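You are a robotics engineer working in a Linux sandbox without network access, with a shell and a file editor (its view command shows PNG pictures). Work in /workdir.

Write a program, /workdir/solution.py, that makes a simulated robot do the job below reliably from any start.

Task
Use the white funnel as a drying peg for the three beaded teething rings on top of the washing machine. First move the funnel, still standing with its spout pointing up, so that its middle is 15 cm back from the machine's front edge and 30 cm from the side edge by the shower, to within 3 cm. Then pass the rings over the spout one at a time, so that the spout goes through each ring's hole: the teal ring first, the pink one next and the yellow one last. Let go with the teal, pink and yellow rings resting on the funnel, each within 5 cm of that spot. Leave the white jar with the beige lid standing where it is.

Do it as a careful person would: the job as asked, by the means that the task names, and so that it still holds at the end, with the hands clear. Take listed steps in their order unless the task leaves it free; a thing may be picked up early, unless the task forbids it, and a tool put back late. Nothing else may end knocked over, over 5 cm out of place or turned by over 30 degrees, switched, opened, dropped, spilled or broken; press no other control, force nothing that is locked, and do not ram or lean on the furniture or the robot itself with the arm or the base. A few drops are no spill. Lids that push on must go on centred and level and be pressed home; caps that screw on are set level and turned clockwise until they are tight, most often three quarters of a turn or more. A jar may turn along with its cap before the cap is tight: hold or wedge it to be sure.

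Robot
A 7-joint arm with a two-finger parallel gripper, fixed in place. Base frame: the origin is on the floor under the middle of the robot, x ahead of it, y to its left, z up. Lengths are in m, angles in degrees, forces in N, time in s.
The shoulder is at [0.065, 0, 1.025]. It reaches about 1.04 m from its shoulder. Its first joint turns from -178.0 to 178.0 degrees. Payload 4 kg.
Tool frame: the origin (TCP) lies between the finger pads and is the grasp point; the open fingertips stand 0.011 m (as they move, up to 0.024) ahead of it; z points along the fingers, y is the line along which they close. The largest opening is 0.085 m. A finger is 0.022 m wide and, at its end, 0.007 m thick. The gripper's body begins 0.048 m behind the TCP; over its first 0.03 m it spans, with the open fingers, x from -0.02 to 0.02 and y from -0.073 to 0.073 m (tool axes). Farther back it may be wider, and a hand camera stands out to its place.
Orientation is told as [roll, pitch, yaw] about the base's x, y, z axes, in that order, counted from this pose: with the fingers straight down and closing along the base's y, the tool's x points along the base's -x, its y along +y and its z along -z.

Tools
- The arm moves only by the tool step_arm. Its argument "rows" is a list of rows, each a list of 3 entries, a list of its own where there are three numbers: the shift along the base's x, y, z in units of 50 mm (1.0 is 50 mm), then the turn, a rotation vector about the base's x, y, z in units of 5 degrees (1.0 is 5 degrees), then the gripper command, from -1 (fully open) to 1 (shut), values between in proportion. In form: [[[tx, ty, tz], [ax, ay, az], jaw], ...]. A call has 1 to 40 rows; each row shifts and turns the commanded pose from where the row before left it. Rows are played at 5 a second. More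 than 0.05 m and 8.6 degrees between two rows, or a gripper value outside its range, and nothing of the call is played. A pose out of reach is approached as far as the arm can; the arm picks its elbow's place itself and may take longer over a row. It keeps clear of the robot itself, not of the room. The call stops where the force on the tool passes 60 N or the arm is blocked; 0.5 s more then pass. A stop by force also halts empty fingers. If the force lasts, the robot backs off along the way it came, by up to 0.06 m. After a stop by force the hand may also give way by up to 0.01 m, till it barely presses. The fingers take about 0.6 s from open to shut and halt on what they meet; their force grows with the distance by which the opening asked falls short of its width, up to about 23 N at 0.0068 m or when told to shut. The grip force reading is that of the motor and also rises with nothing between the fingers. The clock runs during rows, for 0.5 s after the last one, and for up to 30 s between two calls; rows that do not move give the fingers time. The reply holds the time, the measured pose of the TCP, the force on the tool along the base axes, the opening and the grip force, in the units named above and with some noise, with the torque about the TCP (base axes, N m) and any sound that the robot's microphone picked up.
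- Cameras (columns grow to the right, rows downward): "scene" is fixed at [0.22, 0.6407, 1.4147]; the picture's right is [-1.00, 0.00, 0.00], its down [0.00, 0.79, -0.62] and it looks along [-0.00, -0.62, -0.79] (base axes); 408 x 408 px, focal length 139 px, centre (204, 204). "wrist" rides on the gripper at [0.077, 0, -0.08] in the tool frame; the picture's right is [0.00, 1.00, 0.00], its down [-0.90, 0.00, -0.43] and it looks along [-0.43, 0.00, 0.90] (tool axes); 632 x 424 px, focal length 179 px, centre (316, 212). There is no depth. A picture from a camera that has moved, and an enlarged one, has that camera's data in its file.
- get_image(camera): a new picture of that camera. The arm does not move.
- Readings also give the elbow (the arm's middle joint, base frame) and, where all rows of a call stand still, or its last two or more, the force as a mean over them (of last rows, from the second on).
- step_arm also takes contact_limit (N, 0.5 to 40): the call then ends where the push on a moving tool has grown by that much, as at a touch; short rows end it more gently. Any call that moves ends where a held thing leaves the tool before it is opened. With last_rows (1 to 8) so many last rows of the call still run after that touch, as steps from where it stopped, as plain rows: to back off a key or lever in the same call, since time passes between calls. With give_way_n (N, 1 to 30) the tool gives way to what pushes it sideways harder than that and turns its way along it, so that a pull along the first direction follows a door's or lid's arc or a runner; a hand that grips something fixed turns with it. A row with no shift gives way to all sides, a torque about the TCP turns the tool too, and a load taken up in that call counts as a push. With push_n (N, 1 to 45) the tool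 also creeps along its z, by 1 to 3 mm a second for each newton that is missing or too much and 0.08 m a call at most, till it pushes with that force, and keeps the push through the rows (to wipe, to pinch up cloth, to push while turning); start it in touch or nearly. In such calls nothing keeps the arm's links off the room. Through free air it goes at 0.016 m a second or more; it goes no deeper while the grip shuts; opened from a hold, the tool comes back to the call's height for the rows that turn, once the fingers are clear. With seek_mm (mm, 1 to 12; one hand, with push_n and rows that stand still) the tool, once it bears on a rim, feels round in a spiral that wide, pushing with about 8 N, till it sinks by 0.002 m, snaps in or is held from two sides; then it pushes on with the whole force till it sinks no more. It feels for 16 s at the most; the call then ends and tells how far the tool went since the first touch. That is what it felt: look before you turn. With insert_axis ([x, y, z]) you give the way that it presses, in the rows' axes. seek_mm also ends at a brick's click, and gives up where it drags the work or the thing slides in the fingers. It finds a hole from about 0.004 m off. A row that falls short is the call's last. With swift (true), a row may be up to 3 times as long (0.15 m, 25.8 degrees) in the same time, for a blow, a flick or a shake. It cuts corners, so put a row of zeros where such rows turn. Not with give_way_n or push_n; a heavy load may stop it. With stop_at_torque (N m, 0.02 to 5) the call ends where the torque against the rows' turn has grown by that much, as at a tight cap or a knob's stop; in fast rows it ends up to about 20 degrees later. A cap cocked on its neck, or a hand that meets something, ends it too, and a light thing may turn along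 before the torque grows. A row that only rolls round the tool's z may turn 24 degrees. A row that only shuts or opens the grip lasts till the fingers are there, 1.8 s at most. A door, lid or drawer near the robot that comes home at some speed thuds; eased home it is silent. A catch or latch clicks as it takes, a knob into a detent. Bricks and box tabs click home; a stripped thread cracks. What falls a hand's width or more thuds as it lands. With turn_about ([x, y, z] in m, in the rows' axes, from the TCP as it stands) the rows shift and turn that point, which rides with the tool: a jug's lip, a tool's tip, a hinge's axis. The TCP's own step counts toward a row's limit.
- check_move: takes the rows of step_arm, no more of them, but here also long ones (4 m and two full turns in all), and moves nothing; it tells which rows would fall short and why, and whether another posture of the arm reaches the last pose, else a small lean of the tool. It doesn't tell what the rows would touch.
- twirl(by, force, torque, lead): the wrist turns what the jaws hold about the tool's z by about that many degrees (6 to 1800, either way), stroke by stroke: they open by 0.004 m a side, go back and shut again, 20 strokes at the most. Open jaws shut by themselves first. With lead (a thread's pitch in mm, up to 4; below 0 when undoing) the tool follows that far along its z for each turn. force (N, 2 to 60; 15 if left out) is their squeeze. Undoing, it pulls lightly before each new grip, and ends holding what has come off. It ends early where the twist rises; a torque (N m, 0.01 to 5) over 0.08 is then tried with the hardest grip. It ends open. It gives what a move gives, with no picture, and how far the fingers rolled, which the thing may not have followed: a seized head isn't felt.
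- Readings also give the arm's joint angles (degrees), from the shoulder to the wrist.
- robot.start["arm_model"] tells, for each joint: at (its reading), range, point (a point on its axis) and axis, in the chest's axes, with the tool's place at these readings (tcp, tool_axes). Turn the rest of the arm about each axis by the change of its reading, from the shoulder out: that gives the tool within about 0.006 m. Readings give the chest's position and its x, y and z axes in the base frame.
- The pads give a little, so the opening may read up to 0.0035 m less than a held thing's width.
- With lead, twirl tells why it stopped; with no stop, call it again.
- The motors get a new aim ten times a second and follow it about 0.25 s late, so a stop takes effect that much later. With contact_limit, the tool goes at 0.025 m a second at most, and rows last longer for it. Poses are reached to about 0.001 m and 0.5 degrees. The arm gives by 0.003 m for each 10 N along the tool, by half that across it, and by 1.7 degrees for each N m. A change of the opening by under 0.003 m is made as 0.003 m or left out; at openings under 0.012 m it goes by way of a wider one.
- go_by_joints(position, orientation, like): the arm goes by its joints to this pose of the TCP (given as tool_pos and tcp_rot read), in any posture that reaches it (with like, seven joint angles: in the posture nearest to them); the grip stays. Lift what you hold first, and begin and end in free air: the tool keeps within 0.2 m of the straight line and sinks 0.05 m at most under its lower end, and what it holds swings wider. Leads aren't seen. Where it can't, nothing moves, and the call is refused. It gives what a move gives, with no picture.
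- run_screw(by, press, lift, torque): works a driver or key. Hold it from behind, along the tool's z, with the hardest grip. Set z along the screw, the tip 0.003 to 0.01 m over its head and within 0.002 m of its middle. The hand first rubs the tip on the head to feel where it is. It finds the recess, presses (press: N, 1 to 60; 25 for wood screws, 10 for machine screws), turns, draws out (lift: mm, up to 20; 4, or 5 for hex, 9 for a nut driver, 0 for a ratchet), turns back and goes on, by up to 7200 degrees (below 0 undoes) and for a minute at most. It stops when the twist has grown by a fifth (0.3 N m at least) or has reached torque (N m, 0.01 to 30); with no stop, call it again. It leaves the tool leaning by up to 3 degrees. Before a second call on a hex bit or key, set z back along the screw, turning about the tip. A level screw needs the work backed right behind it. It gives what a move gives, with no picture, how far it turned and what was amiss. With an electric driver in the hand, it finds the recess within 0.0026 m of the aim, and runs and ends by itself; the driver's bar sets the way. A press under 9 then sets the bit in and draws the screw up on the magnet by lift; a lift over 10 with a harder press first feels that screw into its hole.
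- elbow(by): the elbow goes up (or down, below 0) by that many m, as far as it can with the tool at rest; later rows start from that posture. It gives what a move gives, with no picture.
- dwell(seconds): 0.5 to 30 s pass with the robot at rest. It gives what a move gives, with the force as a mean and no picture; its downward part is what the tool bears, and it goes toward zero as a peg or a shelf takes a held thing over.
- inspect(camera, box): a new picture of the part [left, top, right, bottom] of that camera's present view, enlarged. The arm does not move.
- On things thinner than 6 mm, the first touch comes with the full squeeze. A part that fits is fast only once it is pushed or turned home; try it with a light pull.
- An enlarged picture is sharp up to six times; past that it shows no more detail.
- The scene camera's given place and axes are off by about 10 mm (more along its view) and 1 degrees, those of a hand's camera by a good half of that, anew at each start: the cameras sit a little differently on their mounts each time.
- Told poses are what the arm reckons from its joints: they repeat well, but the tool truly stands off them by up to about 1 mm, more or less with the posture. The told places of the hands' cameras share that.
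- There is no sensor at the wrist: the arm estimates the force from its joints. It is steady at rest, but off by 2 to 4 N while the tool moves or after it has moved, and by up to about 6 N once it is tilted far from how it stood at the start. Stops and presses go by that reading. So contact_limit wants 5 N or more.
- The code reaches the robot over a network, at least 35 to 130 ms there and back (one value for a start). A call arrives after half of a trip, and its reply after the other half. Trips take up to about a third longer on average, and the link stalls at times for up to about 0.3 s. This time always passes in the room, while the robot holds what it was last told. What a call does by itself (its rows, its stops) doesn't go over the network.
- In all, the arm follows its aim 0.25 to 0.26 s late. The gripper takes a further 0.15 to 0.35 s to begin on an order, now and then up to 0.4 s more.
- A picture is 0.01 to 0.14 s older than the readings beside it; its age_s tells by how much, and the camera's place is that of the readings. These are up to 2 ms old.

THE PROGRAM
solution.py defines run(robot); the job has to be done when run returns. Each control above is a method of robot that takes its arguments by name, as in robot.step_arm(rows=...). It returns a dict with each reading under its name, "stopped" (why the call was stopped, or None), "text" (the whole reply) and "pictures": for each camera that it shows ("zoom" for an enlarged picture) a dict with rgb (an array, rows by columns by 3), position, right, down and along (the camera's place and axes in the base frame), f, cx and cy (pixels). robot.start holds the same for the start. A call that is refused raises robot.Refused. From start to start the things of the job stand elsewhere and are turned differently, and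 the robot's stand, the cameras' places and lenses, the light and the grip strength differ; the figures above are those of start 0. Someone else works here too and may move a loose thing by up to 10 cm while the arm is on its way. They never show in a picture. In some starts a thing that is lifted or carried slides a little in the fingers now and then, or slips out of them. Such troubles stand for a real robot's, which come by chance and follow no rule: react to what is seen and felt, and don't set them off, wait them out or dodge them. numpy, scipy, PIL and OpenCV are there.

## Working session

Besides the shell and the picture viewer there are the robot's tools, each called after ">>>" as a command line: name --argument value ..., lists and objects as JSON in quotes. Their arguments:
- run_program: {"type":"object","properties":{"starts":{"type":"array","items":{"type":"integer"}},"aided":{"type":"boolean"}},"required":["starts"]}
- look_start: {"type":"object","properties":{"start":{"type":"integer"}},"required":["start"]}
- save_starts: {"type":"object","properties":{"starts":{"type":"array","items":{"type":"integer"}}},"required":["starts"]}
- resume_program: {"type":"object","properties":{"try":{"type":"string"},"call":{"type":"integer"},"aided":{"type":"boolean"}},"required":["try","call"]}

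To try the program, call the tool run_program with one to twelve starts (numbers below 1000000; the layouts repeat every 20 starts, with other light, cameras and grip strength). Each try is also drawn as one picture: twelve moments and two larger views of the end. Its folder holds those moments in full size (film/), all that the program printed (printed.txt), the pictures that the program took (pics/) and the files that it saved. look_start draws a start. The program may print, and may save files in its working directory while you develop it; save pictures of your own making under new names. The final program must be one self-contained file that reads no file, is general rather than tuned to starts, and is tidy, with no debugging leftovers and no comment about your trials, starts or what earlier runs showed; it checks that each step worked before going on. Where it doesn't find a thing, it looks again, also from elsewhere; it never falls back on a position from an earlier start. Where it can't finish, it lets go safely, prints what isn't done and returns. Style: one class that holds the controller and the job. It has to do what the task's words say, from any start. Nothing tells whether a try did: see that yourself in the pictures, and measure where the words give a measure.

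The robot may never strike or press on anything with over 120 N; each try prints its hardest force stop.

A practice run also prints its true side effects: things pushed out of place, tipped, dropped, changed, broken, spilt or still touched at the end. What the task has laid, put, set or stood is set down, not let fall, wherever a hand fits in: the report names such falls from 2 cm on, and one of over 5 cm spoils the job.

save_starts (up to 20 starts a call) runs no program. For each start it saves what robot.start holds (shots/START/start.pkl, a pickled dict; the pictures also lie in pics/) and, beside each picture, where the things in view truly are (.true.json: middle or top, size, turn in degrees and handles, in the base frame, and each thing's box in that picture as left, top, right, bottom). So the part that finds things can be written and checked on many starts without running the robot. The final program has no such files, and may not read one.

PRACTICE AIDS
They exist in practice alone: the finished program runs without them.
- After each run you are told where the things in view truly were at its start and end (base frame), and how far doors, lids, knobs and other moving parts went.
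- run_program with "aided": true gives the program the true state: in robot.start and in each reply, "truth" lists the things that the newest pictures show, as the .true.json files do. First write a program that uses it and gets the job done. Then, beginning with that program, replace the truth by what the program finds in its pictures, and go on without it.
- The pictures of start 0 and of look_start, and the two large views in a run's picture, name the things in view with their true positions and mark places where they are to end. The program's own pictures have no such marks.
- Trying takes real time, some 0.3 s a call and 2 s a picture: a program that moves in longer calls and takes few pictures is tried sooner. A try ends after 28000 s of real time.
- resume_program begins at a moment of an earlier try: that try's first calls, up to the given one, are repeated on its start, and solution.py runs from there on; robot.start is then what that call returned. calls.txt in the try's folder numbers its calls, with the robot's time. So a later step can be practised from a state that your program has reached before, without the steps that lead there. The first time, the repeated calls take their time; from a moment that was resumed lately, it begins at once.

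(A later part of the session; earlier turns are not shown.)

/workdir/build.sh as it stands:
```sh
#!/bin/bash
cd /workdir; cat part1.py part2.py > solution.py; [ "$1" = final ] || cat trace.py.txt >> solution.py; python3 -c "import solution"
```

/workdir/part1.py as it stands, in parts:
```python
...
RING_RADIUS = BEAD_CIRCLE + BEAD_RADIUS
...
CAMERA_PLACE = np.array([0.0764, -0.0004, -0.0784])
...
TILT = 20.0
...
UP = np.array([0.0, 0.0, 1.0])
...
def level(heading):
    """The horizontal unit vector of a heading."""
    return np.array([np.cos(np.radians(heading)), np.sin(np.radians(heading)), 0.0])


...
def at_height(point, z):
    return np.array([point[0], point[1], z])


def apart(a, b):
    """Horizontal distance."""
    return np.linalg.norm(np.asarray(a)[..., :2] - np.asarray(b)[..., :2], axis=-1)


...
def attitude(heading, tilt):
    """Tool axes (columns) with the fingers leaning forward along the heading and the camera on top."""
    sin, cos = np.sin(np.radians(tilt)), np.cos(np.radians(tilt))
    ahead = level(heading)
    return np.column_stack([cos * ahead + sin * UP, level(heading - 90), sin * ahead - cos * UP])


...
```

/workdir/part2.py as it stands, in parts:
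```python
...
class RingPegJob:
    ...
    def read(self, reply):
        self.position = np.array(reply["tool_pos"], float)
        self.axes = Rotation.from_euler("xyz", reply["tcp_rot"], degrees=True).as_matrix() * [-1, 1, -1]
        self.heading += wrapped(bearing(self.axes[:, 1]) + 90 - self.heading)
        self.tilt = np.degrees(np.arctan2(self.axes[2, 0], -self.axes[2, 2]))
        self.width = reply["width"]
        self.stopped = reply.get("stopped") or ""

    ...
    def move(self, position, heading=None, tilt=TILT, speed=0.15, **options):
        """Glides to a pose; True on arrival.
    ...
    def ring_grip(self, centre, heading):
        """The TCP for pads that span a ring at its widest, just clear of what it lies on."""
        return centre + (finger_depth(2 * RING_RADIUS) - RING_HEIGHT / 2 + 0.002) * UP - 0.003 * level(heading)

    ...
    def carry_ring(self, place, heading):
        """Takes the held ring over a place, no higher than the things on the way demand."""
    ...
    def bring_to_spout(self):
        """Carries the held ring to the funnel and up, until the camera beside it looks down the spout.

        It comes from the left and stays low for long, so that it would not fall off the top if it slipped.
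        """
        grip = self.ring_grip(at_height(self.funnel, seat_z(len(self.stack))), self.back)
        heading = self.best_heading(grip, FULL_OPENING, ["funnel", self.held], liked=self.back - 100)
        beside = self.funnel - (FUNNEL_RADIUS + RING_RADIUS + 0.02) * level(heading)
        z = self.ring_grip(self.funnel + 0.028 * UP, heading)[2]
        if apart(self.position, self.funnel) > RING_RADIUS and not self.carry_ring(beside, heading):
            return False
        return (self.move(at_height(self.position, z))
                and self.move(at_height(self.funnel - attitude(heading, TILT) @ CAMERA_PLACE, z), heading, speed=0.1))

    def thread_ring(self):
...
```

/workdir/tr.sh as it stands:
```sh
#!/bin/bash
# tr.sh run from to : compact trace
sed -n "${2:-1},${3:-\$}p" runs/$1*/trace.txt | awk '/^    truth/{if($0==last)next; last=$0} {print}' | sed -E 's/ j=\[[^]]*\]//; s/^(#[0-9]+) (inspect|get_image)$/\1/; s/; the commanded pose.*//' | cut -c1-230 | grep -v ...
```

```bash
cd /workdir && for x in "104 22 28" "104 44 50" "104 99 104" "104 114 118" "105 21 25" "105 38 42" "109 60 64" "111 115 119" "103 70 74"; do set -- $x; echo "== $x"; a=$(grep -n "^#$2 " runs/020_start$1/trace.txt | cut -d: -f1); b=$(grep -n "^#$3 " runs/020_start$1/trace.txt | cut -d: -f1); ./tr.sh 020_start$1 $a $((b+1)) | cut -c1-210; done
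```

```text
== 104 22 28
#22 t=34.1 n=2 [0.4198, 0.2441, 0.9681] [0.1, 20.1, -140.1] F[0.4, -0.4, -1.3] w=0.0177 g=29.7  
#23 t=35.9 n=6 [0.421, 0.2993, 0.9686] [-0.3, 20.1, -139.8] F[-1.2, -0.1, 0.4] w=0.0168 g=29.6  
#24 t=37.8 n=6 [0.4221, 0.3565, 0.9683] [-0.2, 20.1, -139.8] F[0.0, -0.1, 1.2] w=0.0168 g=30.1  
#25 t=38.9 n=3c [0.4218, 0.3565, 0.9682] [0.0, 20.2, -139.8] F[0.8, 0.2, 0.0] w=0.0168 g=29.6 stopped in row 2: the force on the tool changed by as much as was asked
#26 t=40.1 n=3c [0.423, 0.3564, 0.9682] [-0.1, 19.9, -139.9] F[0.2, 0.0, -1.1] w=0.0168 g=29.4 stopped in row 3: the force on the tool changed by as much as was asked
#27 t=41.7 n=3 [0.423, 0.3564, 0.9682] [-0.1, 19.9, -139.9] F[0.4, 0.5, -1.6] w=0.0447 g=0.1  
#28 t=42.9 n=3 [0.423, 0.3564, 0.9682] [-0.1, 19.9, -139.9] F[0.2, 0.3, -1.5] w=0.0447 g=0.2  
move_funnel() -> None
== 104 44 50
#44 t=63.1 n=5 [0.2348, 0.5293, 0.9057] [0.1, 20.2, -107.5] F[-1.1, -0.2, -1.0] w=0.0516 g=25.9  
pick_ring(teal) -> True
fit_ring(teal, [0.2357, 0.5322, 0.893], [0.9535, -0.3013, 0.0016], 0.7818) -> {centre=[0.2368, 0.5353, 0.8933] normal=[-0.0006, -0.0069, 1.0] n=(230, 232) s=0.71}
best_heading() -> -55.14
#46 t=66.5 n=27 [0.2916, 0.495, 0.9054] [-0.2, 19.9, -166.0] F[-0.4, 0.8, 0.3] w=0.0 g=11.2 stopped in row 13: the held thing left the tool
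#47 t=67.7 n=3 [0.2916, 0.495, 0.9054] [-0.2, 19.9, -165.9] F[0.1, 0.2, 0.8] w=0.0 g=22.2  
carry_ring([0.3615, 0.454, 0.975], -55.14) -> False
thread_ring() -> False
#48 t=69.8 n=3 [0.2915, 0.4951, 0.9054] [-0.2, 19.9, -165.9] F[0.1, 0.3, 0.6] w=0.0853 g=0.1  
#49 t=71.0 n=3 [0.2916, 0.4951, 0.9054] [-0.2, 19.9, -165.9] F[0.2, 0.4, 1.0] w=0.0853 g=0.1  
#50 t=72.8 n=6 [0.2921, 0.495, 1.037] [-0.2, 19.9, -165.9] F[0.6, 0.1, -0.3] w=0.0853 g=0.1  
#51 t=74.8 n=7 [0.3824, 0.3484, 1.0469] [0.3, 20.1, -165.7] F[-0.8, 0.9, -1.1] w=0.0853 g=0.1  
== 104 99 104
#99 t=141.4 n=5 [0.4222, 0.5612, 0.9067] [0.2, 20.2, 169.3] F[-0.7, 2.5, -0.4] w=0.0519 g=26.0  
pick_ring(pink) -> True
fit_ring(pink, [0.4251, 0.5606, 0.894], [-0.1868, -0.9824, 0.0033], 0.7864) -> {centre=[0.4255, 0.5603, 0.8931] normal=[-0.0041, 0.003, 1.0] n=(269, 271) s=0.7045}
best_heading() -> -55.26
#101 t=143.9 n=10 [0.3624, 0.4545, 0.9063] [-0.3, 19.8, 125.0] F[0.0, 1.4, 1.8] w=0.042 g=0.0 stopped in row 9: the held thing left the tool
#102 t=145.2 n=3 [0.3624, 0.4545, 0.9065] [-0.2, 19.8, 125.1] F[-0.8, 0.7, 1.2] w=0.0 g=24.0  
#103 t=146.4 n=3 [0.3624, 0.4545, 0.9065] [-0.2, 19.8, 125.1] F[-1.2, 0.8, 1.1] w=0.0 g=24.0  
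carry_ring([0.3624, 0.4534, 0.975], -55.26) -> False
thread_ring() -> False
#104 t=148.4 n=3 [0.3624, 0.4545, 0.9065] [-0.2, 19.8, 125.1] F[-1.0, 0.9, 0.9] w=0.0853 g=0.1  
#105 t=149.7 n=3 [0.3624, 0.4545, 0.9065] [-0.2, 19.8, 125.1] F[-1.1, 0.7, 1.0] w=0.0853 g=0.1  
== 104 114 118
fit_ring(pink, [0.3831, 0.4799, 0.8585]) -> {centre=[0.3823, 0.4814, 0.862] normal=[-0.0272, -0.0002, 0.9996] n=(320, 320) s=1}
best_heading() -> 76.53
#115 t=163.6 n=2 [0.3821, 0.4781, 1.0365] [-0.4, 20.1, -103.6] F[0.9, 0.1, -1.4] w=0.0853 g=0.1  
#116 t=165.9 n=8 [0.3815, 0.4782, 0.9017] [0.3, 20.0, -103.3] F[0.2, 0.7, -0.4] w=0.0853 g=0.0  
fit_ring(pink, [0.3823, 0.4814, 0.8585]) -> None
pick_ring(pink) -> False
#118 t=169.3 n=6 [0.3816, 0.4788, 1.0367] [0.2, 19.9, -103.4] F[-0.3, 1.6, -0.7] w=0.0853 g=0.0  
#119 t=172.1 n=11 [0.3198, 0.2547, 1.1803] [-0.4, 20.0, -135.6] F[0.0, 0.3, -0.3] w=0.0853 g=0.0  
== 105 21 25
#21 t=30.8 n=11 [0.5125, 0.2231, 0.9682] [0.2, 20.1, -153.7] F[-0.9, 0.2, 4.2] w=0.0167 g=24.9  
#22 t=33.5 n=11 [0.4559, 0.3206, 0.9677] [-0.3, 20.1, -153.9] F[-0.7, -2.9, 0.2] w=0.0167 g=24.5  
#23 t=34.6 n=3c [0.456, 0.3206, 0.9677] [-0.2, 20.1, -153.9] F[-1.1, -1.4, 0.0] w=0.0167 g=24.7 stopped in row 3: the force on the tool changed by as much as was asked
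#24 t=35.7 n=3c [0.4564, 0.321, 0.9677] [-0.2, 20.0, -153.9] F[-0.3, -0.7, 0.0] w=0.0167 g=24.6 stopped in row 3: the force on the tool changed by as much as was asked
#25 t=37.2 n=3 [0.4564, 0.321, 0.9677] [-0.2, 20.0, -153.9] F[-0.4, -0.8, -0.4] w=0.0448 g=0.0  
#26 t=38.4 n=3 [0.4564, 0.321, 0.9677] [-0.2, 20.0, -153.9] F[-0.5, -0.7, -0.4] w=0.0448 g=0.0  
== 105 38 42
#38 t=51.7 n=4c [0.2275, 0.4558, 0.8715] [0.2, 20.3, -109.5] F[-0.2, 0.0, -0.9] w=0.0847 g=0.1  
#39 t=53.7 n=3 [0.2274, 0.4557, 0.8731] [0.2, 20.5, -109.5] F[-0.5, -1.2, 2.7] w=0.0604 g=7.1  
#40 t=54.6 n=2 [0.2275, 0.4562, 0.8743] [0.4, 19.8, -109.4] F[-0.1, 0.2, 0.2] w=0.0604 g=23.5 stopped in row 2: the held thing left the tool
#41 t=55.8 n=3 [0.2278, 0.4562, 0.8763] [0.4, 19.8, -109.4] F[-1.0, -2.1, 3.7] w=0.0502 g=23.0  
#42 t=57.0 n=3 [0.2278, 0.4562, 0.8763] [0.5, 19.9, -109.5] F[-0.9, -2.1, 4.2] w=0.0498 g=22.6  
#43 t=57.9 n=2 [0.2277, 0.4561, 0.8762] [0.3, 20.5, -109.6] F[-0.6, -1.6, 4.2] w=0.0498 g=22.6  
== 109 60 64
#60 t=85.0 n=7c [0.4241, 0.2906, 0.9763] [0.0, 20.1, 126.9] F[0.3, 0.9, 1.2] w=0.046 g=25.9  
fit_ring(teal, [0.4259, 0.2882, 0.9636], [-0.7997, -0.6004, -0.0], 0.697) -> {centre=[0.426, 0.2876, 0.9629] normal=[-0.1417, -0.0299, 0.9895] n=(223, 231) s=0.6862}
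#62 t=87.8 n=7c [0.4247, 0.2905, 0.9421] [0.1, 20.1, 126.8] F[1.2, -0.1, 2.3] w=0.0623 g=31.6 stopped in row 7: the force on the tool changed by as much as was asked
#63 t=88.9 n=2c [0.4249, 0.2908, 0.9399] [0.1, 20.2, 126.9] F[2.3, -0.5, 2.4] w=0.0652 g=30.7  
thread_ring() -> True
#64 t=90.5 n=3 [0.4249, 0.2908, 0.9399] [0.1, 20.2, 126.9] F[2.2, -0.5, 2.8] w=0.0851 g=0.1  
#65 t=91.8 n=3 [0.4249, 0.2908, 0.9399] [0.1, 20.2, 126.9] F[2.3, -0.4, 3.0] w=0.0851 g=0.0  
== 111 115 119
#115 t=159.9 n=5 [0.3439, 0.3878, 0.9049] [0.2, 19.8, -129.7] F[0.5, 1.0, 0.2] w=0.0512 g=27.8  
pick_ring(yellow) -> True
fit_ring(yellow, [0.3458, 0.3901, 0.8922], [0.7686, -0.6397, 0.0033], 0.7758) -> {centre=[0.3471, 0.3916, 0.8901] normal=[0.0026, -0.0042, 1.0] n=(267, 267) s=0.7032}
best_heading() -> -56.89
#117 t=164.0 n=23 [0.3864, 0.4127, 0.9055] [-0.2, 19.8, 149.4] F[1.3, 0.9, 0.1] w=0.0 g=24.1 stopped in row 15: the held thing left the tool
#118 t=165.2 n=3 [0.3863, 0.4124, 0.9053] [-0.2, 19.8, 149.5] F[1.4, 1.3, 0.0] w=0.0 g=23.7  
carry_ring([0.4007, 0.4201, 0.975], -56.89) -> False
thread_ring() -> False
#119 t=167.2 n=3 [0.3862, 0.4124, 0.9054] [-0.2, 19.8, 149.5] F[1.3, 1.2, -0.1] w=0.0851 g=0.1  
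#120 t=168.5 n=3 [0.3863, 0.4124, 0.9054] [-0.2, 19.8, 149.5] F[1.4, 1.4, -0.3] w=0.0851 g=0.1  
== 103 70 74
#70 t=93.8 n=4c [0.4735, 0.5552, 0.8709] [0.1, 19.9, -82.0] F[-0.3, 0.1, -0.4] w=0.085 g=0.0  
#71 t=96.2 n=3 [0.4737, 0.5549, 0.8726] [0.3, 20.1, -82.3] F[-0.4, -0.5, 2.3] w=0.0597 g=5.3  
#72 t=97.1 n=2 [0.4742, 0.5553, 0.8731] [0.0, 19.6, -82.5] F[0.9, 0.0, -0.2] w=0.0569 g=10.5 stopped in row 2: the held thing left the tool
#73 t=98.3 n=3 [0.4743, 0.5552, 0.8747] [0.3, 19.7, -82.4] F[0.2, -0.5, 2.4] w=0.0491 g=20.8  
#74 t=99.5 n=3 [0.4743, 0.5552, 0.8747] [0.3, 19.7, -82.4] F[0.1, -0.5, 2.4] w=0.0491 g=20.2  
#75 t=100.4 n=2 [0.4743, 0.5551, 0.8747] [0.0, 20.0, -82.5] F[2.0, 0.0, 1.7] w=0.0491 g=20.2  
```

```bash
cd /workdir && python3 - <<'E'
s=open('part2.py').read()
def rep(a,b):
    global s
    assert s.count(a)==1,(s.count(a),a)
    s=s.replace(a,b)
rep('''        z = self.ring_grip(self.funnel + 0.028 * UP, heading)[2]
        if apart(self.position, self.funnel) > RING_RADIUS and not self.carry_ring(beside, heading):
            return False
        return (self.move(at_height(self.position, z))
                and self.move(at_height(self.funnel - attitude(heading, TILT) @ CAMERA_PLACE, z), heading, speed=0.1))
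''','''        short_of = self.ring_grip(self.funnel + 0.028 * UP - (RING_RADIUS + 0.015) * level(heading), heading)
        if apart(self.position, self.funnel) > RING_RADIUS and not self.carry_ring(beside, heading):
            return False
        return self.move(at_height(self.position, short_of[2])) and self.move(short_of, heading, speed=0.1)
''')
rep("until the camera beside it looks down the spout.","until the camera looks past it down the spout.")
open('part2.py','w').write(s)
from part1 import *
print(attitude(0,TILT)@CAMERA_PLACE, RING_RADIUS+.015+.003)
E
./build.sh
```

```text
[0.04497814 0.0004     0.09980224] 0.055
```

>>> run_program --starts '[112,113,114,115,116,117,118,119,124,126,128,131]'

```text
start 112: the program ran to its end; ended at 170 s after 125 calls; force stops 0; side effects: none; picture: runs/021_start112/film.png
truly, at the start (base frame, m): funnel middle [0.646, 0.122, 0.912], turned 134.0 degrees; washer top top [0.5, 0.292, 0.85], turned -45.0 degrees; teething ring middle [0.274, 0.423, 0.858], turned 165.0 degrees; teething ring middle [0.441, 0.396, 0.858], turned 124.0 degrees; teething ring middle [0.361, 0.279, 0.858], turned 141.0 degrees; scent bead jar middle [0.606, 0.352, 0.917], turned 48.0 degrees; jar lid middle [0.606, 0.352, 0.991], turned 48.0 degrees; washer program dial middle [0.377, 0.169, 0.783], turned to 0.0 degrees (shut 0.0, open 310.0); detergent drawer middle [0.302, 0.393, 0.764], slid to 0.0 (shut 0.0, open 0.17)
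truly, at the end (base frame, m): funnel middle [0.497, 0.29, 0.912], turned 133.0 degrees; teething ring middle [0.495, 0.291, 0.919], turned 75.0 degrees; teething ring middle [0.496, 0.291, 0.936], turned 0.0 degrees; teething ring middle [0.496, 0.29, 0.953], turned 70.0 degrees; scent bead jar middle [0.606, 0.352, 0.917], turned 48.0 degrees; jar lid middle [0.606, 0.352, 0.991], turned 48.0 degrees; washer program dial middle [0.377, 0.169, 0.783], turned to 0.0 degrees (shut 0.0, open 310.0)
truly, parts that move: washer program dial turns from 0 (shut) to 310 (open) degrees: 0 at the start, 0 to 0 on the way, 0 at the end; detergent drawer slides from 0 (shut) to 170 (open) mm: 0 at the start, 0 to 0 on the way, 0 at the end; washer door turns from 0 (shut) to 125 (open) degrees: 0 at the start, 0 to 0 on the way, 0 at the end
Done: the funnel is 1 mm from its spot and bears the rings in the order teal, pink, yellow.

start 113: the program ran to its end; ended at 167 s after 130 calls; force stops 0; side effects: none; picture: runs/021_start113/film.png
truly, at the start (base frame, m): funnel middle [0.667, 0.127, 0.912], turned -130.0 degrees; washer top top [0.535, 0.327, 0.85], turned -45.0 degrees; teething ring middle [0.312, 0.446, 0.858], turned 178.0 degrees; teething ring middle [0.51, 0.539, 0.858], turned 87.0 degrees; teething ring middle [0.411, 0.294, 0.858], turned 129.0 degrees; scent bead jar middle [0.707, 0.31, 0.917], turned 99.0 degrees; washer program dial middle [0.412, 0.205, 0.783], turned to 0.0 degrees (shut 0.0, open 310.0); detergent drawer middle [0.337, 0.429, 0.764], slid to 0.0 (shut 0.0, open 0.17)
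truly, at the end (base frame, m): funnel middle [0.533, 0.324, 0.912], turned -134.0 degrees; teething ring middle [0.532, 0.325, 0.918], turned 63.0 degrees; teething ring middle [0.532, 0.324, 0.935], turned 46.0 degrees; teething ring middle [0.532, 0.325, 0.952], turned 35.0 degrees; scent bead jar middle [0.707, 0.31, 0.917], turned 99.0 degrees; jar lid middle [0.707, 0.31, 0.991], turned 99.0 degrees; washer program dial middle [0.412, 0.205, 0.783], turned to 0.0 degrees (shut 0.0, open 310.0); toilet roll middle [0.748, 0.506, 1.172], turned -25.0 degrees; toilet roll middle [0.644, 0.6, 1.172], turned -72.0 degrees
truly, parts that move: washer program dial turns from 0 (shut) to 310 (open) degrees: 0 at the start, 0 to 0 on the way, 0 at the end; detergent drawer slides from 0 (shut) to 170 (open) mm: 0 at the start, 0 to 0 on the way, 0 at the end; washer door turns from 0 (shut) to 125 (open) degrees: 0 at the start, 0 to 0 on the way, 0 at the end
Done: the funnel is 1 mm from its spot and bears the rings in the order teal, pink, yellow.

start 114: the program ran to its end; ended at 175 s after 126 calls; force stops 0; side effects: none; picture: runs/021_start114/film.png
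truly, at the start (base frame, m): funnel middle [0.456, 0.213, 0.912], turned -45.0 degrees; washer top top [0.429, 0.292, 0.85], turned -45.0 degrees; teething ring middle [0.231, 0.381, 0.858], turned -32.0 degrees; teething ring middle [0.299, 0.49, 0.858], turned 118.0 degrees; teething ring middle [0.304, 0.318, 0.858], turned -135.0 degrees; scent bead jar middle [0.631, 0.261, 0.917], turned 93.0 degrees; detergent drawer middle [0.231, 0.393, 0.764], slid to 0.0 (shut 0.0, open 0.17); washer program dial middle [0.306, 0.169, 0.783], turned to 0.0 degrees (shut 0.0, open 310.0); toilet roll middle [0.538, 0.565, 1.172], turned -72.0 degrees; toilet roll middle [0.544, 0.559, 1.027], turned -41.0 degrees
truly, at the end (base frame, m): funnel middle [0.428, 0.291, 0.912], turned -43.0 degrees; teething ring middle [0.427, 0.292, 0.918], turned -176.0 degrees; teething ring middle [0.427, 0.291, 0.935], turned 7.0 degrees; teething ring middle [0.427, 0.291, 0.952], turned 127.0 degrees; scent bead jar middle [0.631, 0.261, 0.917], turned 93.0 degrees; jar lid middle [0.631, 0.261, 0.991], turned 93.0 degrees; washer program dial middle [0.306, 0.169, 0.783], turned to 0.0 degrees (shut 0.0, open 310.0); toilet roll middle [0.642, 0.471, 1.172], turned -25.0 degrees; toilet roll middle [0.538, 0.565, 1.172], turned -72.0 degrees
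truly, parts that move: detergent drawer slides from 0 (shut) to 170 (open) mm: 0 at the start, 0 to 0 on the way, 0 at the end; washer program dial turns from 0 (shut) to 310 (open) degrees: 0 at the start, 0 to 0 on the way, 0 at the end
Done: the funnel is 3 mm from its spot and bears the rings in the order teal, pink, yellow.

start 115: the program ran to its end; ended at 193 s after 144 calls; force stops 0; side effects: none; picture: runs/021_start115/film.png
truly, at the start (base frame, m): funnel middle [0.505, 0.204, 0.912], turned 44.0 degrees; washer top top [0.394, 0.327, 0.85], turned -45.0 degrees; teething ring middle [0.181, 0.433, 0.858], turned -106.0 degrees; teething ring middle [0.254, 0.545, 0.858], turned -175.0 degrees; teething ring middle [0.297, 0.269, 0.858], turned 147.0 degrees; scent bead jar middle [0.508, 0.382, 0.917], turned 41.0 degrees; jar lid middle [0.508, 0.382, 0.991], turned 41.0 degrees; toilet roll middle [0.674, 0.431, 1.027], turned 147.0 degrees; toilet roll middle [0.606, 0.506, 1.172], turned -25.0 degrees; toilet roll middle [0.758, 0.348, 1.027], turned -119.0 degrees; toilet roll middle [0.596, 0.517, 1.027], turned 53.0 degrees; toilet roll middle [0.672, 0.432, 0.929], turned 100.0 degrees; toilet roll middle [0.76, 0.353, 0.929], turned -166.0 degrees; toilet roll middle [0.591, 0.515, 0.929], turned 6.0 degrees; toilet roll middle [0.503, 0.6, 1.172], turned -72.0 degrees; toilet roll middle [0.509, 0.594, 1.027], turned -41.0 degrees
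truly, at the end (base frame, m): funnel middle [0.391, 0.325, 0.912], turned 44.0 degrees; washer top top [0.394, 0.327, 0.85], turned -45.0 degrees; teething ring middle [0.39, 0.326, 0.918], turned 143.0 degrees; teething ring middle [0.39, 0.324, 0.936], turned 79.0 degrees; teething ring middle [0.391, 0.325, 0.953], turned 56.0 degrees; scent bead jar middle [0.508, 0.382, 0.917], turned 41.0 degrees; jar lid middle [0.508, 0.382, 0.991], turned 41.0 degrees; washer program dial middle [0.271, 0.205, 0.783], turned to 0.0 degrees (shut 0.0, open 310.0); toilet roll middle [0.606, 0.506, 1.172], turned -25.0 degrees; toilet roll middle [0.503, 0.6, 1.172], turned -72.0 degrees
truly, parts that move: washer program dial turns from 0 (shut) to 310 (open) degrees: 0 at the start, 0 to 0 on the way, 0 at the end; detergent drawer slides from 0 (shut) to 170 (open) mm: 0 at the start, 0 to 0 on the way, 0 at the end; washer door turns from 0 (shut) to 125 (open) degrees: 0 at the start, 0 to 0 on the way, 0 at the end
Done: the funnel is 0 mm from its spot and bears the rings in the order teal, pink, yellow.

start 116: the program ran to its end; ended at 176 s after 128 calls; force stops 0; side effects: none; picture: runs/021_start116/film.png
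truly, at the start (base frame, m): funnel middle [0.518, 0.224, 0.912], turned -38.0 degrees; washer top top [0.535, 0.327, 0.85], turned -45.0 degrees; teething ring middle [0.368, 0.46, 0.858], turned 129.0 degrees; teething ring middle [0.505, 0.494, 0.858], turned -144.0 degrees; teething ring middle [0.41, 0.354, 0.858], turned -135.0 degrees; scent bead jar middle [0.721, 0.293, 0.917], turned -160.0 degrees; washer program dial middle [0.412, 0.205, 0.783], turned to 0.0 degrees (shut 0.0, open 310.0); washer temperature button middle [0.519, 0.12, 0.758], slid to -0.0 (shut 0.0, open 0.003); washer start button middle [0.599, 0.04, 0.758], slid to -0.0 (shut 0.0, open 0.003)
truly, at the end (base frame, m): funnel middle [0.534, 0.323, 0.912], turned -39.0 degrees; washer top top [0.535, 0.327, 0.85], turned -45.0 degrees; teething ring middle [0.533, 0.323, 0.918], turned 7.0 degrees; teething ring middle [0.532, 0.323, 0.935], turned 87.0 degrees; teething ring middle [0.533, 0.324, 0.952], turned 127.0 degrees; scent bead jar middle [0.721, 0.293, 0.917], turned -160.0 degrees; jar lid middle [0.721, 0.293, 0.991], turned -160.0 degrees; washer program dial middle [0.412, 0.205, 0.783], turned to 0.0 degrees (shut 0.0, open 310.0); toilet roll middle [0.748, 0.506, 1.172], turned -25.0 degrees; toilet roll middle [0.644, 0.6, 1.172], turned -72.0 degrees
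truly, parts that move: washer program dial turns from 0 (shut) to 310 (open) degrees: 0 at the start, 0 to 0 on the way, 0 at the end; washer temperature button slides from 0 (shut) to 3 (open) mm: -0 at the start, -0 to -0 on the way, -0 at the end; washer start button slides from 0 (shut) to 3 (open) mm: -0 at the start, -0 to -0 on the way, -0 at the end
Done: the funnel is 1 mm from its spot and bears the rings in the order teal, pink, yellow.

start 117: the program ran to its end; ended at 151 s after 162 calls; force stops 0; side effects: none; picture: runs/021_start117/film.png
truly, at the start (base frame, m): funnel middle [0.58, 0.156, 0.912], turned -135.0 degrees; washer top top [0.5, 0.292, 0.85], turned -45.0 degrees; teething ring middle [0.293, 0.378, 0.858], turned 170.0 degrees; teething ring middle [0.449, 0.431, 0.858], turned 152.0 degrees; teething ring middle [0.366, 0.277, 0.858], turned -46.0 degrees; scent bead jar middle [0.706, 0.228, 0.917], turned -88.0 degrees; washer program dial middle [0.377, 0.169, 0.783], turned to 0.0 degrees (shut 0.0, open 310.0); washer temperature button middle [0.484, 0.085, 0.758], slid to -0.0 (shut 0.0, open 0.003); washer start button middle [0.564, 0.005, 0.758], slid to -0.0 (shut 0.0, open 0.003)
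truly, at the end (base frame, m): funnel middle [0.58, 0.156, 0.912], turned -135.0 degrees; washer top top [0.5, 0.292, 0.85], turned -45.0 degrees; teething ring middle [0.293, 0.378, 0.858], turned 170.0 degrees; teething ring middle [0.449, 0.431, 0.858], turned 152.0 degrees; teething ring middle [0.366, 0.277, 0.858], turned -46.0 degrees; scent bead jar middle [0.706, 0.228, 0.917], turned -88.0 degrees; washer program dial middle [0.377, 0.169, 0.783], turned to 0.0 degrees (shut 0.0, open 310.0); detergent drawer middle [0.302, 0.393, 0.764], slid to 0.0 (shut 0.0, open 0.17); washer temperature button middle [0.484, 0.085, 0.758], slid to -0.0 (shut 0.0, open 0.003); jar lid middle [0.706, 0.228, 0.991], turned -88.0 degrees; toilet roll middle [0.615, 0.559, 1.027], turned -41.0 degrees; toilet roll middle [0.702, 0.482, 1.027], turned 53.0 degrees; toilet roll middle [0.697, 0.479, 0.929], turned 6.0 degrees; toilet roll middle [0.618, 0.565, 0.929], turned -88.0 degrees; toilet roll middle [0.78, 0.395, 1.027], turned 147.0 degrees
truly, parts that move: washer program dial turns from 0 (shut) to 310 (open) degrees: 0 at the start, 0 to 0 on the way, 0 at the end; washer temperature button slides from 0 (shut) to 3 (open) mm: -0 at the start, -0 to -0 on the way, -0 at the end; washer start button slides from 0 (shut) to 3 (open) mm: -0 at the start, -0 to -0 on the way, -0 at the end; detergent drawer slides from 0 (shut) to 170 (open) mm: 0 at the start, 0 to 0 on the way, 0 at the end
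Stopped: too many tries came to nothing. Not in place: funnel, teal, pink, yellow.

start 118: the program ran to its end; ended at 179 s after 136 calls; force stops 0; side effects: none; picture: runs/021_start118/film.png
truly, at the start (base frame, m): funnel middle [0.474, 0.313, 0.912], turned 135.0 degrees; washer top top [0.464, 0.398, 0.85], turned -45.0 degrees; teething ring middle [0.241, 0.545, 0.858], turned -163.0 degrees; teething ring middle [0.387, 0.537, 0.858], turned 107.0 degrees; teething ring middle [0.34, 0.443, 0.858], turned -139.0 degrees; scent bead jar middle [0.718, 0.313, 0.917], turned -5.0 degrees
truly, at the end (base frame, m): funnel middle [0.462, 0.394, 0.912], turned 135.0 degrees; teething ring middle [0.461, 0.395, 0.918], turned 61.0 degrees; teething ring middle [0.461, 0.395, 0.935], turned 7.0 degrees; teething ring middle [0.461, 0.395, 0.952], turned 125.0 degrees; scent bead jar middle [0.718, 0.313, 0.917], turned -5.0 degrees; washer program dial middle [0.342, 0.275, 0.783], turned to 0.0 degrees (shut 0.0, open 310.0); jar lid middle [0.718, 0.313, 0.991], turned -5.0 degrees; toilet roll middle [0.677, 0.577, 1.172], turned -25.0 degrees; toilet roll middle [0.573, 0.671, 1.172], turned -72.0 degrees
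truly, parts that move: washer program dial turns from 0 (shut) to 310 (open) degrees: 0 at the start, 0 to 0 on the way, 0 at the end; detergent drawer slides from 0 (shut) to 170 (open) mm: 0 at the start, 0 to 0 on the way, 0 at the end; washer door turns from 0 (shut) to 125 (open) degrees: 0 at the start, 0 to 0 on the way, 0 at the end
Done: the funnel is 1 mm from its spot and bears the rings in the order teal, pink, yellow.

start 119: the program ran to its end; ended at 168 s after 125 calls; force stops 0; side effects: none; picture: runs/021_start119/film.png
truly, at the start (base frame, m): funnel middle [0.626, 0.289, 0.912], turned -49.0 degrees; washer top top [0.535, 0.327, 0.85], turned -45.0 degrees; teething ring middle [0.311, 0.414, 0.858], turned 86.0 degrees; teething ring middle [0.423, 0.593, 0.858], turned 22.0 degrees; teething ring middle [0.405, 0.465, 0.858], turned 119.0 degrees; scent bead jar middle [0.748, 0.235, 0.917], turned 53.0 degrees
truly, at the end (base frame, m): funnel middle [0.532, 0.322, 0.912], turned -49.0 degrees; washer top top [0.535, 0.327, 0.85], turned -45.0 degrees; teething ring middle [0.53, 0.322, 0.919], turned -46.0 degrees; teething ring middle [0.531, 0.322, 0.936], turned -113.0 degrees; teething ring middle [0.531, 0.322, 0.953], turned 8.0 degrees; scent bead jar middle [0.748, 0.235, 0.917], turned 53.0 degrees; jar lid middle [0.748, 0.235, 0.991], turned 53.0 degrees; washer program dial middle [0.412, 0.205, 0.783], turned to 0.0 degrees (shut 0.0, open 310.0)
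truly, parts that move: washer program dial turns from 0 (shut) to 310 (open) degrees: 0 at the start, 0 to 0 on the way, 0 at the end; detergent drawer slides from 0 (shut) to 170 (open) mm: 0 at the start, 0 to 0 on the way, 0 at the end; washer door turns from 0 (shut) to 125 (open) degrees: 0 at the start, 0 to 0 on the way, 0 at the end
Done: the funnel is 1 mm from its spot and bears the rings in the order teal, pink, yellow.

start 124: the program ran to its end; ended at 169 s after 130 calls; force stops 0; side effects: none; picture: runs/021_start124/film.png
truly, at the start (base frame, m): funnel middle [0.424, 0.246, 0.912], turned 140.0 degrees; washer top top [0.429, 0.363, 0.85], turned -45.0 degrees; teething ring middle [0.236, 0.532, 0.858], turned 35.0 degrees; teething ring middle [0.426, 0.56, 0.858], turned -95.0 degrees; teething ring middle [0.304, 0.389, 0.858], turned -135.0 degrees; scent bead jar middle [0.616, 0.318, 0.917], turned -12.0 degrees; washer program dial middle [0.306, 0.24, 0.783], turned to 0.0 degrees (shut 0.0, open 310.0); detergent drawer middle [0.231, 0.464, 0.764], slid to 0.0 (shut 0.0, open 0.17); jar lid middle [0.616, 0.318, 0.991], turned -12.0 degrees
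truly, at the end (base frame, m): funnel middle [0.426, 0.362, 0.912], turned 140.0 degrees; teething ring middle [0.423, 0.364, 0.919], turned -95.0 degrees; teething ring middle [0.423, 0.363, 0.936], turned -136.0 degrees; teething ring middle [0.424, 0.364, 0.953], turned 126.0 degrees; scent bead jar middle [0.616, 0.318, 0.917], turned -12.0 degrees; jar lid middle [0.616, 0.318, 0.991], turned -12.0 degrees; washer program dial middle [0.306, 0.24, 0.783], turned to 0.0 degrees (shut 0.0, open 310.0); toilet roll middle [0.642, 0.542, 1.172], turned -25.0 degrees; toilet roll middle [0.538, 0.636, 1.172], turned -72.0 degrees
truly, parts that move: washer program dial turns from 0 (shut) to 310 (open) degrees: 0 at the start, 0 to 0 on the way, 0 at the end; detergent drawer slides from 0 (shut) to 170 (open) mm: 0 at the start, 0 to 0 on the way, 0 at the end; washer door turns from 0 (shut) to 125 (open) degrees: 0 at the start, 0 to 0 on the way, 0 at the end
Done: the funnel is 1 mm from its spot and bears the rings in the order teal, pink, yellow.

start 126: the program ran to its end; ended at 187 s after 139 calls; force stops 0; side effects: none; picture: runs/021_start126/film.png
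truly, at the start (base frame, m): funnel middle [0.416, 0.179, 0.912], turned 141.0 degrees; washer top top [0.394, 0.327, 0.85], turned -45.0 degrees; teething ring middle [0.206, 0.467, 0.858], turned -47.0 degrees; teething ring middle [0.35, 0.559, 0.858], turned -2.0 degrees; teething ring middle [0.264, 0.372, 0.858], turned -93.0 degrees; scent bead jar middle [0.6, 0.264, 0.917], turned 102.0 degrees; jar lid middle [0.6, 0.264, 0.991], turned 102.0 degrees; toilet roll middle [0.606, 0.506, 1.172], turned -25.0 degrees; toilet roll middle [0.503, 0.6, 1.172], turned -72.0 degrees; washer program dial middle [0.271, 0.205, 0.783], turned to 0.0 degrees (shut 0.0, open 310.0); toilet roll middle [0.596, 0.517, 1.027], turned 53.0 degrees
truly, at the end (base frame, m): funnel middle [0.393, 0.323, 0.912], turned 142.0 degrees; teething ring middle [0.393, 0.323, 0.918], turned -174.0 degrees; teething ring middle [0.394, 0.323, 0.935], turned -117.0 degrees; teething ring middle [0.393, 0.324, 0.952], turned 148.0 degrees; scent bead jar middle [0.6, 0.264, 0.917], turned 102.0 degrees; jar lid middle [0.6, 0.264, 0.991], turned 102.0 degrees; washer program dial middle [0.271, 0.205, 0.783], turned to 0.0 degrees (shut 0.0, open 310.0); toilet roll middle [0.606, 0.506, 1.172], turned -25.0 degrees; toilet roll middle [0.503, 0.6, 1.172], turned -72.0 degrees
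truly, parts that move: washer program dial turns from 0 (shut) to 310 (open) degrees: 0 at the start, 0 to 0 on the way, 0 at the end; detergent drawer slides from 0 (shut) to 170 (open) mm: 0 at the start, 0 to 0 on the way, 0 at the end; washer door turns from 0 (shut) to 125 (open) degrees: 0 at the start, 0 to 0 on the way, 0 at the end
Done: the funnel is 1 mm from its spot and bears the rings in the order teal, pink, yellow.

start 128: the program ran to its end; ended at 205 s after 151 calls; force stops 0; side effects: none; picture: runs/021_start128/film.png
truly, at the start (base frame, m): funnel middle [0.571, 0.143, 0.912], turned -132.0 degrees; washer top top [0.465, 0.327, 0.85], turned -45.0 degrees; teething ring middle [0.279, 0.422, 0.858], turned -40.0 degrees; teething ring middle [0.331, 0.556, 0.858], turned 9.0 degrees; teething ring middle [0.339, 0.354, 0.858], turned -135.0 degrees; scent bead jar middle [0.641, 0.301, 0.917], turned 175.0 degrees; washer program dial middle [0.342, 0.205, 0.783], turned to 0.0 degrees (shut 0.0, open 310.0); jar lid middle [0.641, 0.301, 0.991], turned 175.0 degrees; washer temperature button middle [0.448, 0.12, 0.758], slid to -0.0 (shut 0.0, open 0.003)
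truly, at the end (base frame, m): funnel middle [0.463, 0.324, 0.912], turned -132.0 degrees; teething ring middle [0.463, 0.326, 0.918], turned -176.0 degrees; teething ring middle [0.463, 0.324, 0.935], turned -146.0 degrees; teething ring middle [0.463, 0.326, 0.952], turned 127.0 degrees; scent bead jar middle [0.641, 0.301, 0.917], turned 175.0 degrees; jar lid middle [0.641, 0.301, 0.991], turned 175.0 degrees; washer program dial middle [0.342, 0.205, 0.783], turned to 0.0 degrees (shut 0.0, open 310.0); toilet roll middle [0.677, 0.506, 1.172], turned -25.0 degrees; toilet roll middle [0.573, 0.6, 1.172], turned -72.0 degrees
truly, parts that move: washer program dial turns from 0 (shut) to 310 (open) degrees: 0 at the start, 0 to 0 on the way, 0 at the end; washer temperature button slides from 0 (shut) to 3 (open) mm: -0 at the start, -0 to -0 on the way, -0 at the end; washer door turns from 0 (shut) to 125 (open) degrees: 0 at the start, 0 to 0 on the way, 0 at the end; detergent drawer slides from 0 (shut) to 170 (open) mm: 0 at the start, 0 to 0 on the way, 0 at the end
Done: the funnel is 1 mm from its spot and bears the rings in the order teal, pink, yellow.

start 131: the program ran to its end; ended at 163 s after 123 calls; force stops 0; side effects: none; picture: runs/021_start131/film.png
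truly, at the start (base frame, m): funnel middle [0.438, 0.262, 0.912], turned -42.0 degrees; washer top top [0.465, 0.327, 0.85], turned -45.0 degrees; teething ring middle [0.266, 0.484, 0.858], turned 89.0 degrees; teething ring middle [0.363, 0.562, 0.858], turned 31.0 degrees; teething ring middle [0.345, 0.39, 0.858], turned 29.0 degrees; scent bead jar middle [0.56, 0.134, 0.917], turned -63.0 degrees; jar lid middle [0.56, 0.134, 0.991], turned -63.0 degrees; washer program dial middle [0.342, 0.205, 0.783], turned to 0.0 degrees (shut 0.0, open 310.0); detergent drawer middle [0.267, 0.429, 0.764], slid to 0.0 (shut 0.0, open 0.17)
truly, at the end (base frame, m): funnel middle [0.462, 0.323, 0.912], turned -42.0 degrees; teething ring middle [0.461, 0.325, 0.919], turned -39.0 degrees; teething ring middle [0.461, 0.323, 0.936], turned -93.0 degrees; teething ring middle [0.461, 0.324, 0.953], turned -65.0 degrees; scent bead jar middle [0.56, 0.134, 0.917], turned -63.0 degrees; jar lid middle [0.56, 0.134, 0.991], turned -63.0 degrees; washer program dial middle [0.342, 0.205, 0.783], turned to 0.0 degrees (shut 0.0, open 310.0); toilet roll middle [0.677, 0.506, 1.172], turned -25.0 degrees; toilet roll middle [0.573, 0.6, 1.172], turned -72.0 degrees
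truly, parts that move: washer program dial turns from 0 (shut) to 310 (open) degrees: 0 at the start, 0 to 0 on the way, 0 at the end; detergent drawer slides from 0 (shut) to 170 (open) mm: 0 at the start, 0 to 0 on the way, 0 at the end; washer door turns from 0 (shut) to 125 (open) degrees: 0 at the start, 0 to 0 on the way, 0 at the end
Done: the funnel is 1 mm from its spot and bears the rings in the order teal, pink, yellow.
```

```bash
cd /workdir && python3 sm.py 021
```

```text
021_start112 cal0.86 F t+ ok p+ ok y+ ok | Done: the funnel is 1 mm from its spot and bears the rings in the order teal, pink, yellow.
021_start113 cal0.95 F F t+ ok p+ ok y+ ok | Done: the funnel is 1 mm from its spot and bears the rings in the order teal, pink, yellow.
021_start114 cal1) [#22  in row 3: the force on the tool changed by a] [#23  in row 3: the force on the tool changed by a] F t+ ok p+ ok y+ ok | Done: the funnel is 3 mm from its spot and bears the rings in the order teal, pink, yellow.
021_start115 cal1) F F t+ ok p+ ok y+ ok | Done: the funnel is 0 mm from its spot and bears the rings in the order teal, pink, yellow.
021_start116 cal0.99 F t+ ok p+ ok y+ ok | Done: the funnel is 1 mm from its spot and bears the rings in the order teal, pink, yellow.
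021_start117 cal0.95 F F F F F F F F F F F F F F F F F F F F F F F F | Stopped: too many tries came to nothing. Not in place: funnel, teal, pink, yellow.
021_start118 cal0.95 F F t+ ok p+ ok y+ ok | Done: the funnel is 1 mm from its spot and bears the rings in the order teal, pink, yellow.
021_start119 cal0.97 F t+ ok p+ ok y+ ok | Done: the funnel is 1 mm from its spot and bears the rings in the order teal, pink, yellow.
021_start124 cal0.97 F F t+ ok p+ ok y+ ok | Done: the funnel is 1 mm from its spot and bears the rings in the order teal, pink, yellow.
021_start126 cal0.99 F t+ ok p-#68 p+ ok y+ ok | Done: the funnel is 1 mm from its spot and bears the rings in the order teal, pink, yellow.
021_start128 cal1) F t+ [#54  in row 7: the force on the tool changed by a] ok p+ [#78  in row 12: the held thing left the tool; the] T-#80 NO p+ ok y+ ok | Done: the funnel is 1 mm from its spot and bears the rings in the order teal, pink, yellow.
021_start131 cal0.95 F t+ ok p+ ok y+ ok | Done: the funnel is 1 mm from its spot and bears the rings in the order teal, pink, yellow.
```

```bash
cd /workdir && ls && cat tr.sh && ./tr.sh 021_start117 1 60
```

```text
build.sh
dev.py
fitset.py
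fk.py
grip.pkl
held.py
inject.py.txt
mont.py
mounts.pkl
p1b.py
part1.py
part1_v1.py
part1_v2.py
part2.py
part2_v1.py
part2_v2.py
part2_v3.py
part2_v4.py
pics
pp.py
runs
shots
sm.py
solution.py
spouts.pkl
start0
t1.py
t10.py
t11.py
t12.py
t13.py
t14.py
t15.py
t16.py
t17.py
t18.py
t19.py
t2.py
t20.py
t21.py
t22.py
t3.py
t4.py
t5.py
t6.py
t7.py
t8.py
t9.py
tr.sh
trace.py.txt
v
vis.py
#!/bin/bash
# tr.sh run from to : compact trace
sed -n "${2:-1},${3:-\$}p" runs/$1*/trace.txt | awk '/^    truth/{if($0==last)next; last=$0} {print}' | sed -E 's/ j=\[[^]]*\]//; s/^(#[0-9]+) (inspect|get_image)$/\1/; s/; the commanded pose.*//' | cut -c1-230 | grep -vE '^#[0-9]+$'
#1 t=10.3 n=40 [0.2337, 0.2334, 1.1962] [-0.1, 18.6, -138.2] F[-0.1, -1.8, -1.5] w=0.0852 g=0.2  
#2 t=12.7 n=9 [0.2237, 0.2537, 1.1998] [0.0, 20.1, -122.2] F[-2.3, -2.2, -0.8] w=0.0852 g=0.1  
find_top() -> ([0.3957, 0.1815, 0.85], 46.05, 0.5912)
#4 t=19.5 n=0 [0.5277, 0.318, 1.0772] [-0.1, 49.8, -134.2] F[-1.7, 0.1, -2.3] w=0.0852 g=0.0  
#5 t=25.6 n=40 [0.5276, 0.3181, 1.0713] [-0.2, 50.1, -38.4] F[-4.1, -1.4, 0.9] w=0.0852 g=0.1  ['out of reach, approached as far as the arm can: row 26 (row 26: joint 6 at its end (1 is at the shoulder); short by 0.001 m and 6.0 d
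#6 t=26.6 n=34 [0.5277, 0.3179, 1.0712] [0.0, 50.1, -37.9] F[-3.8, -0.8, 1.0] w=0.0852 g=0.0  ['out of reach, approached as far as the arm can: row 1 (row 1: joint 6 at its end (1 is at the shoulder); short by 0.0 m and 7.0 degree
fit_mount() -> ([0.0015, -0.0002, -0.0154, 0.0069, 0.0048, -0.0101], 0.9554)
#8 t=28.2 n=40 [0.5276, 0.3154, 1.0727] [1.6, 49.8, -36.1] F[-3.1, -0.7, 0.5] w=0.0852 g=0.1  ['out of reach, approached as far as the arm can: row 4 (row 4: joint 6 at its end (1 is at the shoulder); short by 0.002 m and 3.0 degr
#9 t=29.1 n=15 [0.5268, 0.3142, 1.0729] [1.6, 49.7, -35.6] F[-3.1, -0.8, 0.5] w=0.0852 g=0.1  ['out of reach, approached as far as the arm can: row 1 (row 1: joint 6 at its end (1 is at the shoulder); short by 0.004 m and 5.0 degr
find_top() -> ([0.3971, 0.1829, 0.85], 44.55, 0.523)
#11 t=31.8 n=40 [0.5193, 0.3097, 1.0727] [4.2, 48.8, -30.1] F[-4.8, -0.9, 0.6] w=0.0852 g=0.0  ['out of reach, approached as far as the arm can: row 9 (row 9: joint 6 at its end (1 is at the shoulder); short by 0.003 m and 3.0 deg
#12 t=32.7 n=14 [0.5182, 0.306, 1.0749] [6.5, 48.4, -27.3] F[-3.3, -0.9, 1.2] w=0.0852 g=0.1  ['out of reach, approached as far as the arm can: row 1 (row 1: joint 6 at its end (1 is at the shoulder); short by 0.001 m and 4.0 degr
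spot_funnel() -> ([0.2588, 0.3961, 0.975], 0.2522)
note_things() -> {'pink', 'teal', 'yellow'}
note_things() -> {'pink', 'yellow', 'teal', 'jar'}
note_beads({view}, set()) -> set()
#15 t=35.3 n=40 [0.5139, 0.3016, 1.0751] [8.0, 47.0, -23.8] F[-3.1, -2.0, 0.2] w=0.0852 g=0.0  ['out of reach, approached as far as the arm can: row 8 (row 8: joint 6 at its end (1 is at the shoulder); short by 0.003 m and 3.0 deg
#16 t=36.1 n=14 [0.5128, 0.3008, 1.0753] [8.0, 47.0, -23.3] F[-3.1, -1.5, 0.4] w=0.0852 g=0.0  ['out of reach, approached as far as the arm can: row 1 (row 1: joint 6 at its end (1 is at the shoulder); short by 0.004 m and 5.0 deg
spot_funnel() -> ([0.3932, 0.1257, 0.975], 0.3093)
note_things() -> {'pink', 'teal', 'yellow'}
note_things() -> {'pink', 'teal', 'yellow'}
note_beads({view}, set()) -> set()
#19 t=38.4 n=40 [0.5063, 0.2987, 1.0754] [9.9, 45.7, -18.9] F[-3.6, -0.6, 0.5] w=0.0852 g=0.0  ['out of reach, approached as far as the arm can: row 7 (row 7: joint 6 at its end (1 is at the shoulder); short by 0.003 m and 4.0 deg
#20 t=39.2 n=14 [0.5056, 0.2967, 1.0777] [11.3, 45.1, -17.0] F[-3.7, -0.9, -0.2] w=0.0852 g=0.0  ['out of reach, approached as far as the arm can: row 1 (row 1: joint 6 at its end (1 is at the shoulder); short by 0.004 m and 5.0 d
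spot_funnel() -> ([0.5772, 0.1511, 0.975], 0.2849)
note_things() -> {'pink', 'teal', 'yellow'}
note_things() -> {'pink', 'teal', 'yellow'}
note_beads({view}, set()) -> set()
#23 t=41.6 n=40 [0.5048, 0.2938, 1.0796] [13.4, 42.8, -12.8] F[-3.0, -1.7, 0.3] w=0.0852 g=0.1  ['out of reach, approached as far as the arm can: row 7 (row 7: joint 6 at its end (1 is at the shoulder); short by 0.002 m and 4.0 de
#24 t=42.5 n=13 [0.5038, 0.2937, 1.0796] [13.4, 42.7, -12.3] F[-3.2, -1.3, 1.5] w=0.0852 g=0.0  ['out of reach, approached as far as the arm can: row 1 (row 1: joint 6 at its end (1 is at the shoulder); short by 0.002 m and 4.0 de
spot_funnel() -> ([0.5801, 0.1553, 0.975], 0.5951)
note_things() -> {'pink', 'teal', 'yellow'}
survey() -> None
funnel_target() -> ([0.504, 0.2881, 0.975], 0.0425)
best_heading() -> 24.71
#26 t=44.9 n=40 [0.5064, 0.286, 1.0816] [15.9, 39.2, -7.3] F[-3.0, -1.4, 0.8] w=0.0852 g=0.1  ['out of reach, approached as far as the arm can: row 8 (row 8: joint 6 at its end (1 is at the shoulder); short by 0.002 m and 5.0 degr
#27 t=45.6 n=9 [0.5066, 0.285, 1.0815] [16.2, 38.7, -6.6] F[-2.6, -1.4, 1.2] w=0.0852 g=0.1  ['out of reach, approached as far as the arm can: row 1 (row 1: joint 6 at its end (1 is at the shoulder); short by 0.002 m and 3.0 degre
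spot_spout([0.5801, 0.1553, 0.975], 0.04) -> [0.5804, 0.155, 0.975]
note_things() -> {'pink', 'teal', 'yellow'}
funnel_target() -> ([0.504, 0.2881, 0.975], 0.0425)
#30 t=47.9 n=40 [0.5073, 0.2802, 1.0814] [17.1, 35.7, -2.6] F[-4.2, -0.9, 1.0] w=0.0453 g=0.1  ['out of reach, approached as far as the arm can: row 7 (row 7: joint 6 at its end (1 is at the shoulder); short by 0.002 m and 4.0 deg
#31 t=48.7 n=9 [0.5084, 0.2796, 1.0812] [17.8, 35.4, -1.7] F[-3.7, -1.9, 1.3] w=0.0453 g=0.0  ['out of reach, approached as far as the arm can: row 1 (row 1: joint 6 at its end (1 is at the shoulder); short by 0.002 m and 3.0 degr
move_funnel() -> None
#32 t=51.3 n=40 [0.5041, 0.2727, 1.0877] [18.8, 30.3, 5.7] F[-2.0, -1.5, 1.2] w=0.0852 g=0.0  ['out of reach, approached as far as the arm can: row 10 (row 10: joint 6 at its end (1 is at the shoulder); short by 0.002 m and 3.0 de
#33 t=52.0 n=12 [0.5032, 0.2724, 1.0877] [18.8, 30.2, 6.2] F[-2.8, -2.5, 0.8] w=0.0852 g=0.1  ['out of reach, approached as far as the arm can: row 1 (row 1: joint 6 at its end (1 is at the shoulder); short by 0.003 m and 4.0 degr
spot_funnel() -> ([0.2581, 0.394, 0.975], 0.2871)
note_things() -> {'pink', 'teal', 'yellow'}
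```

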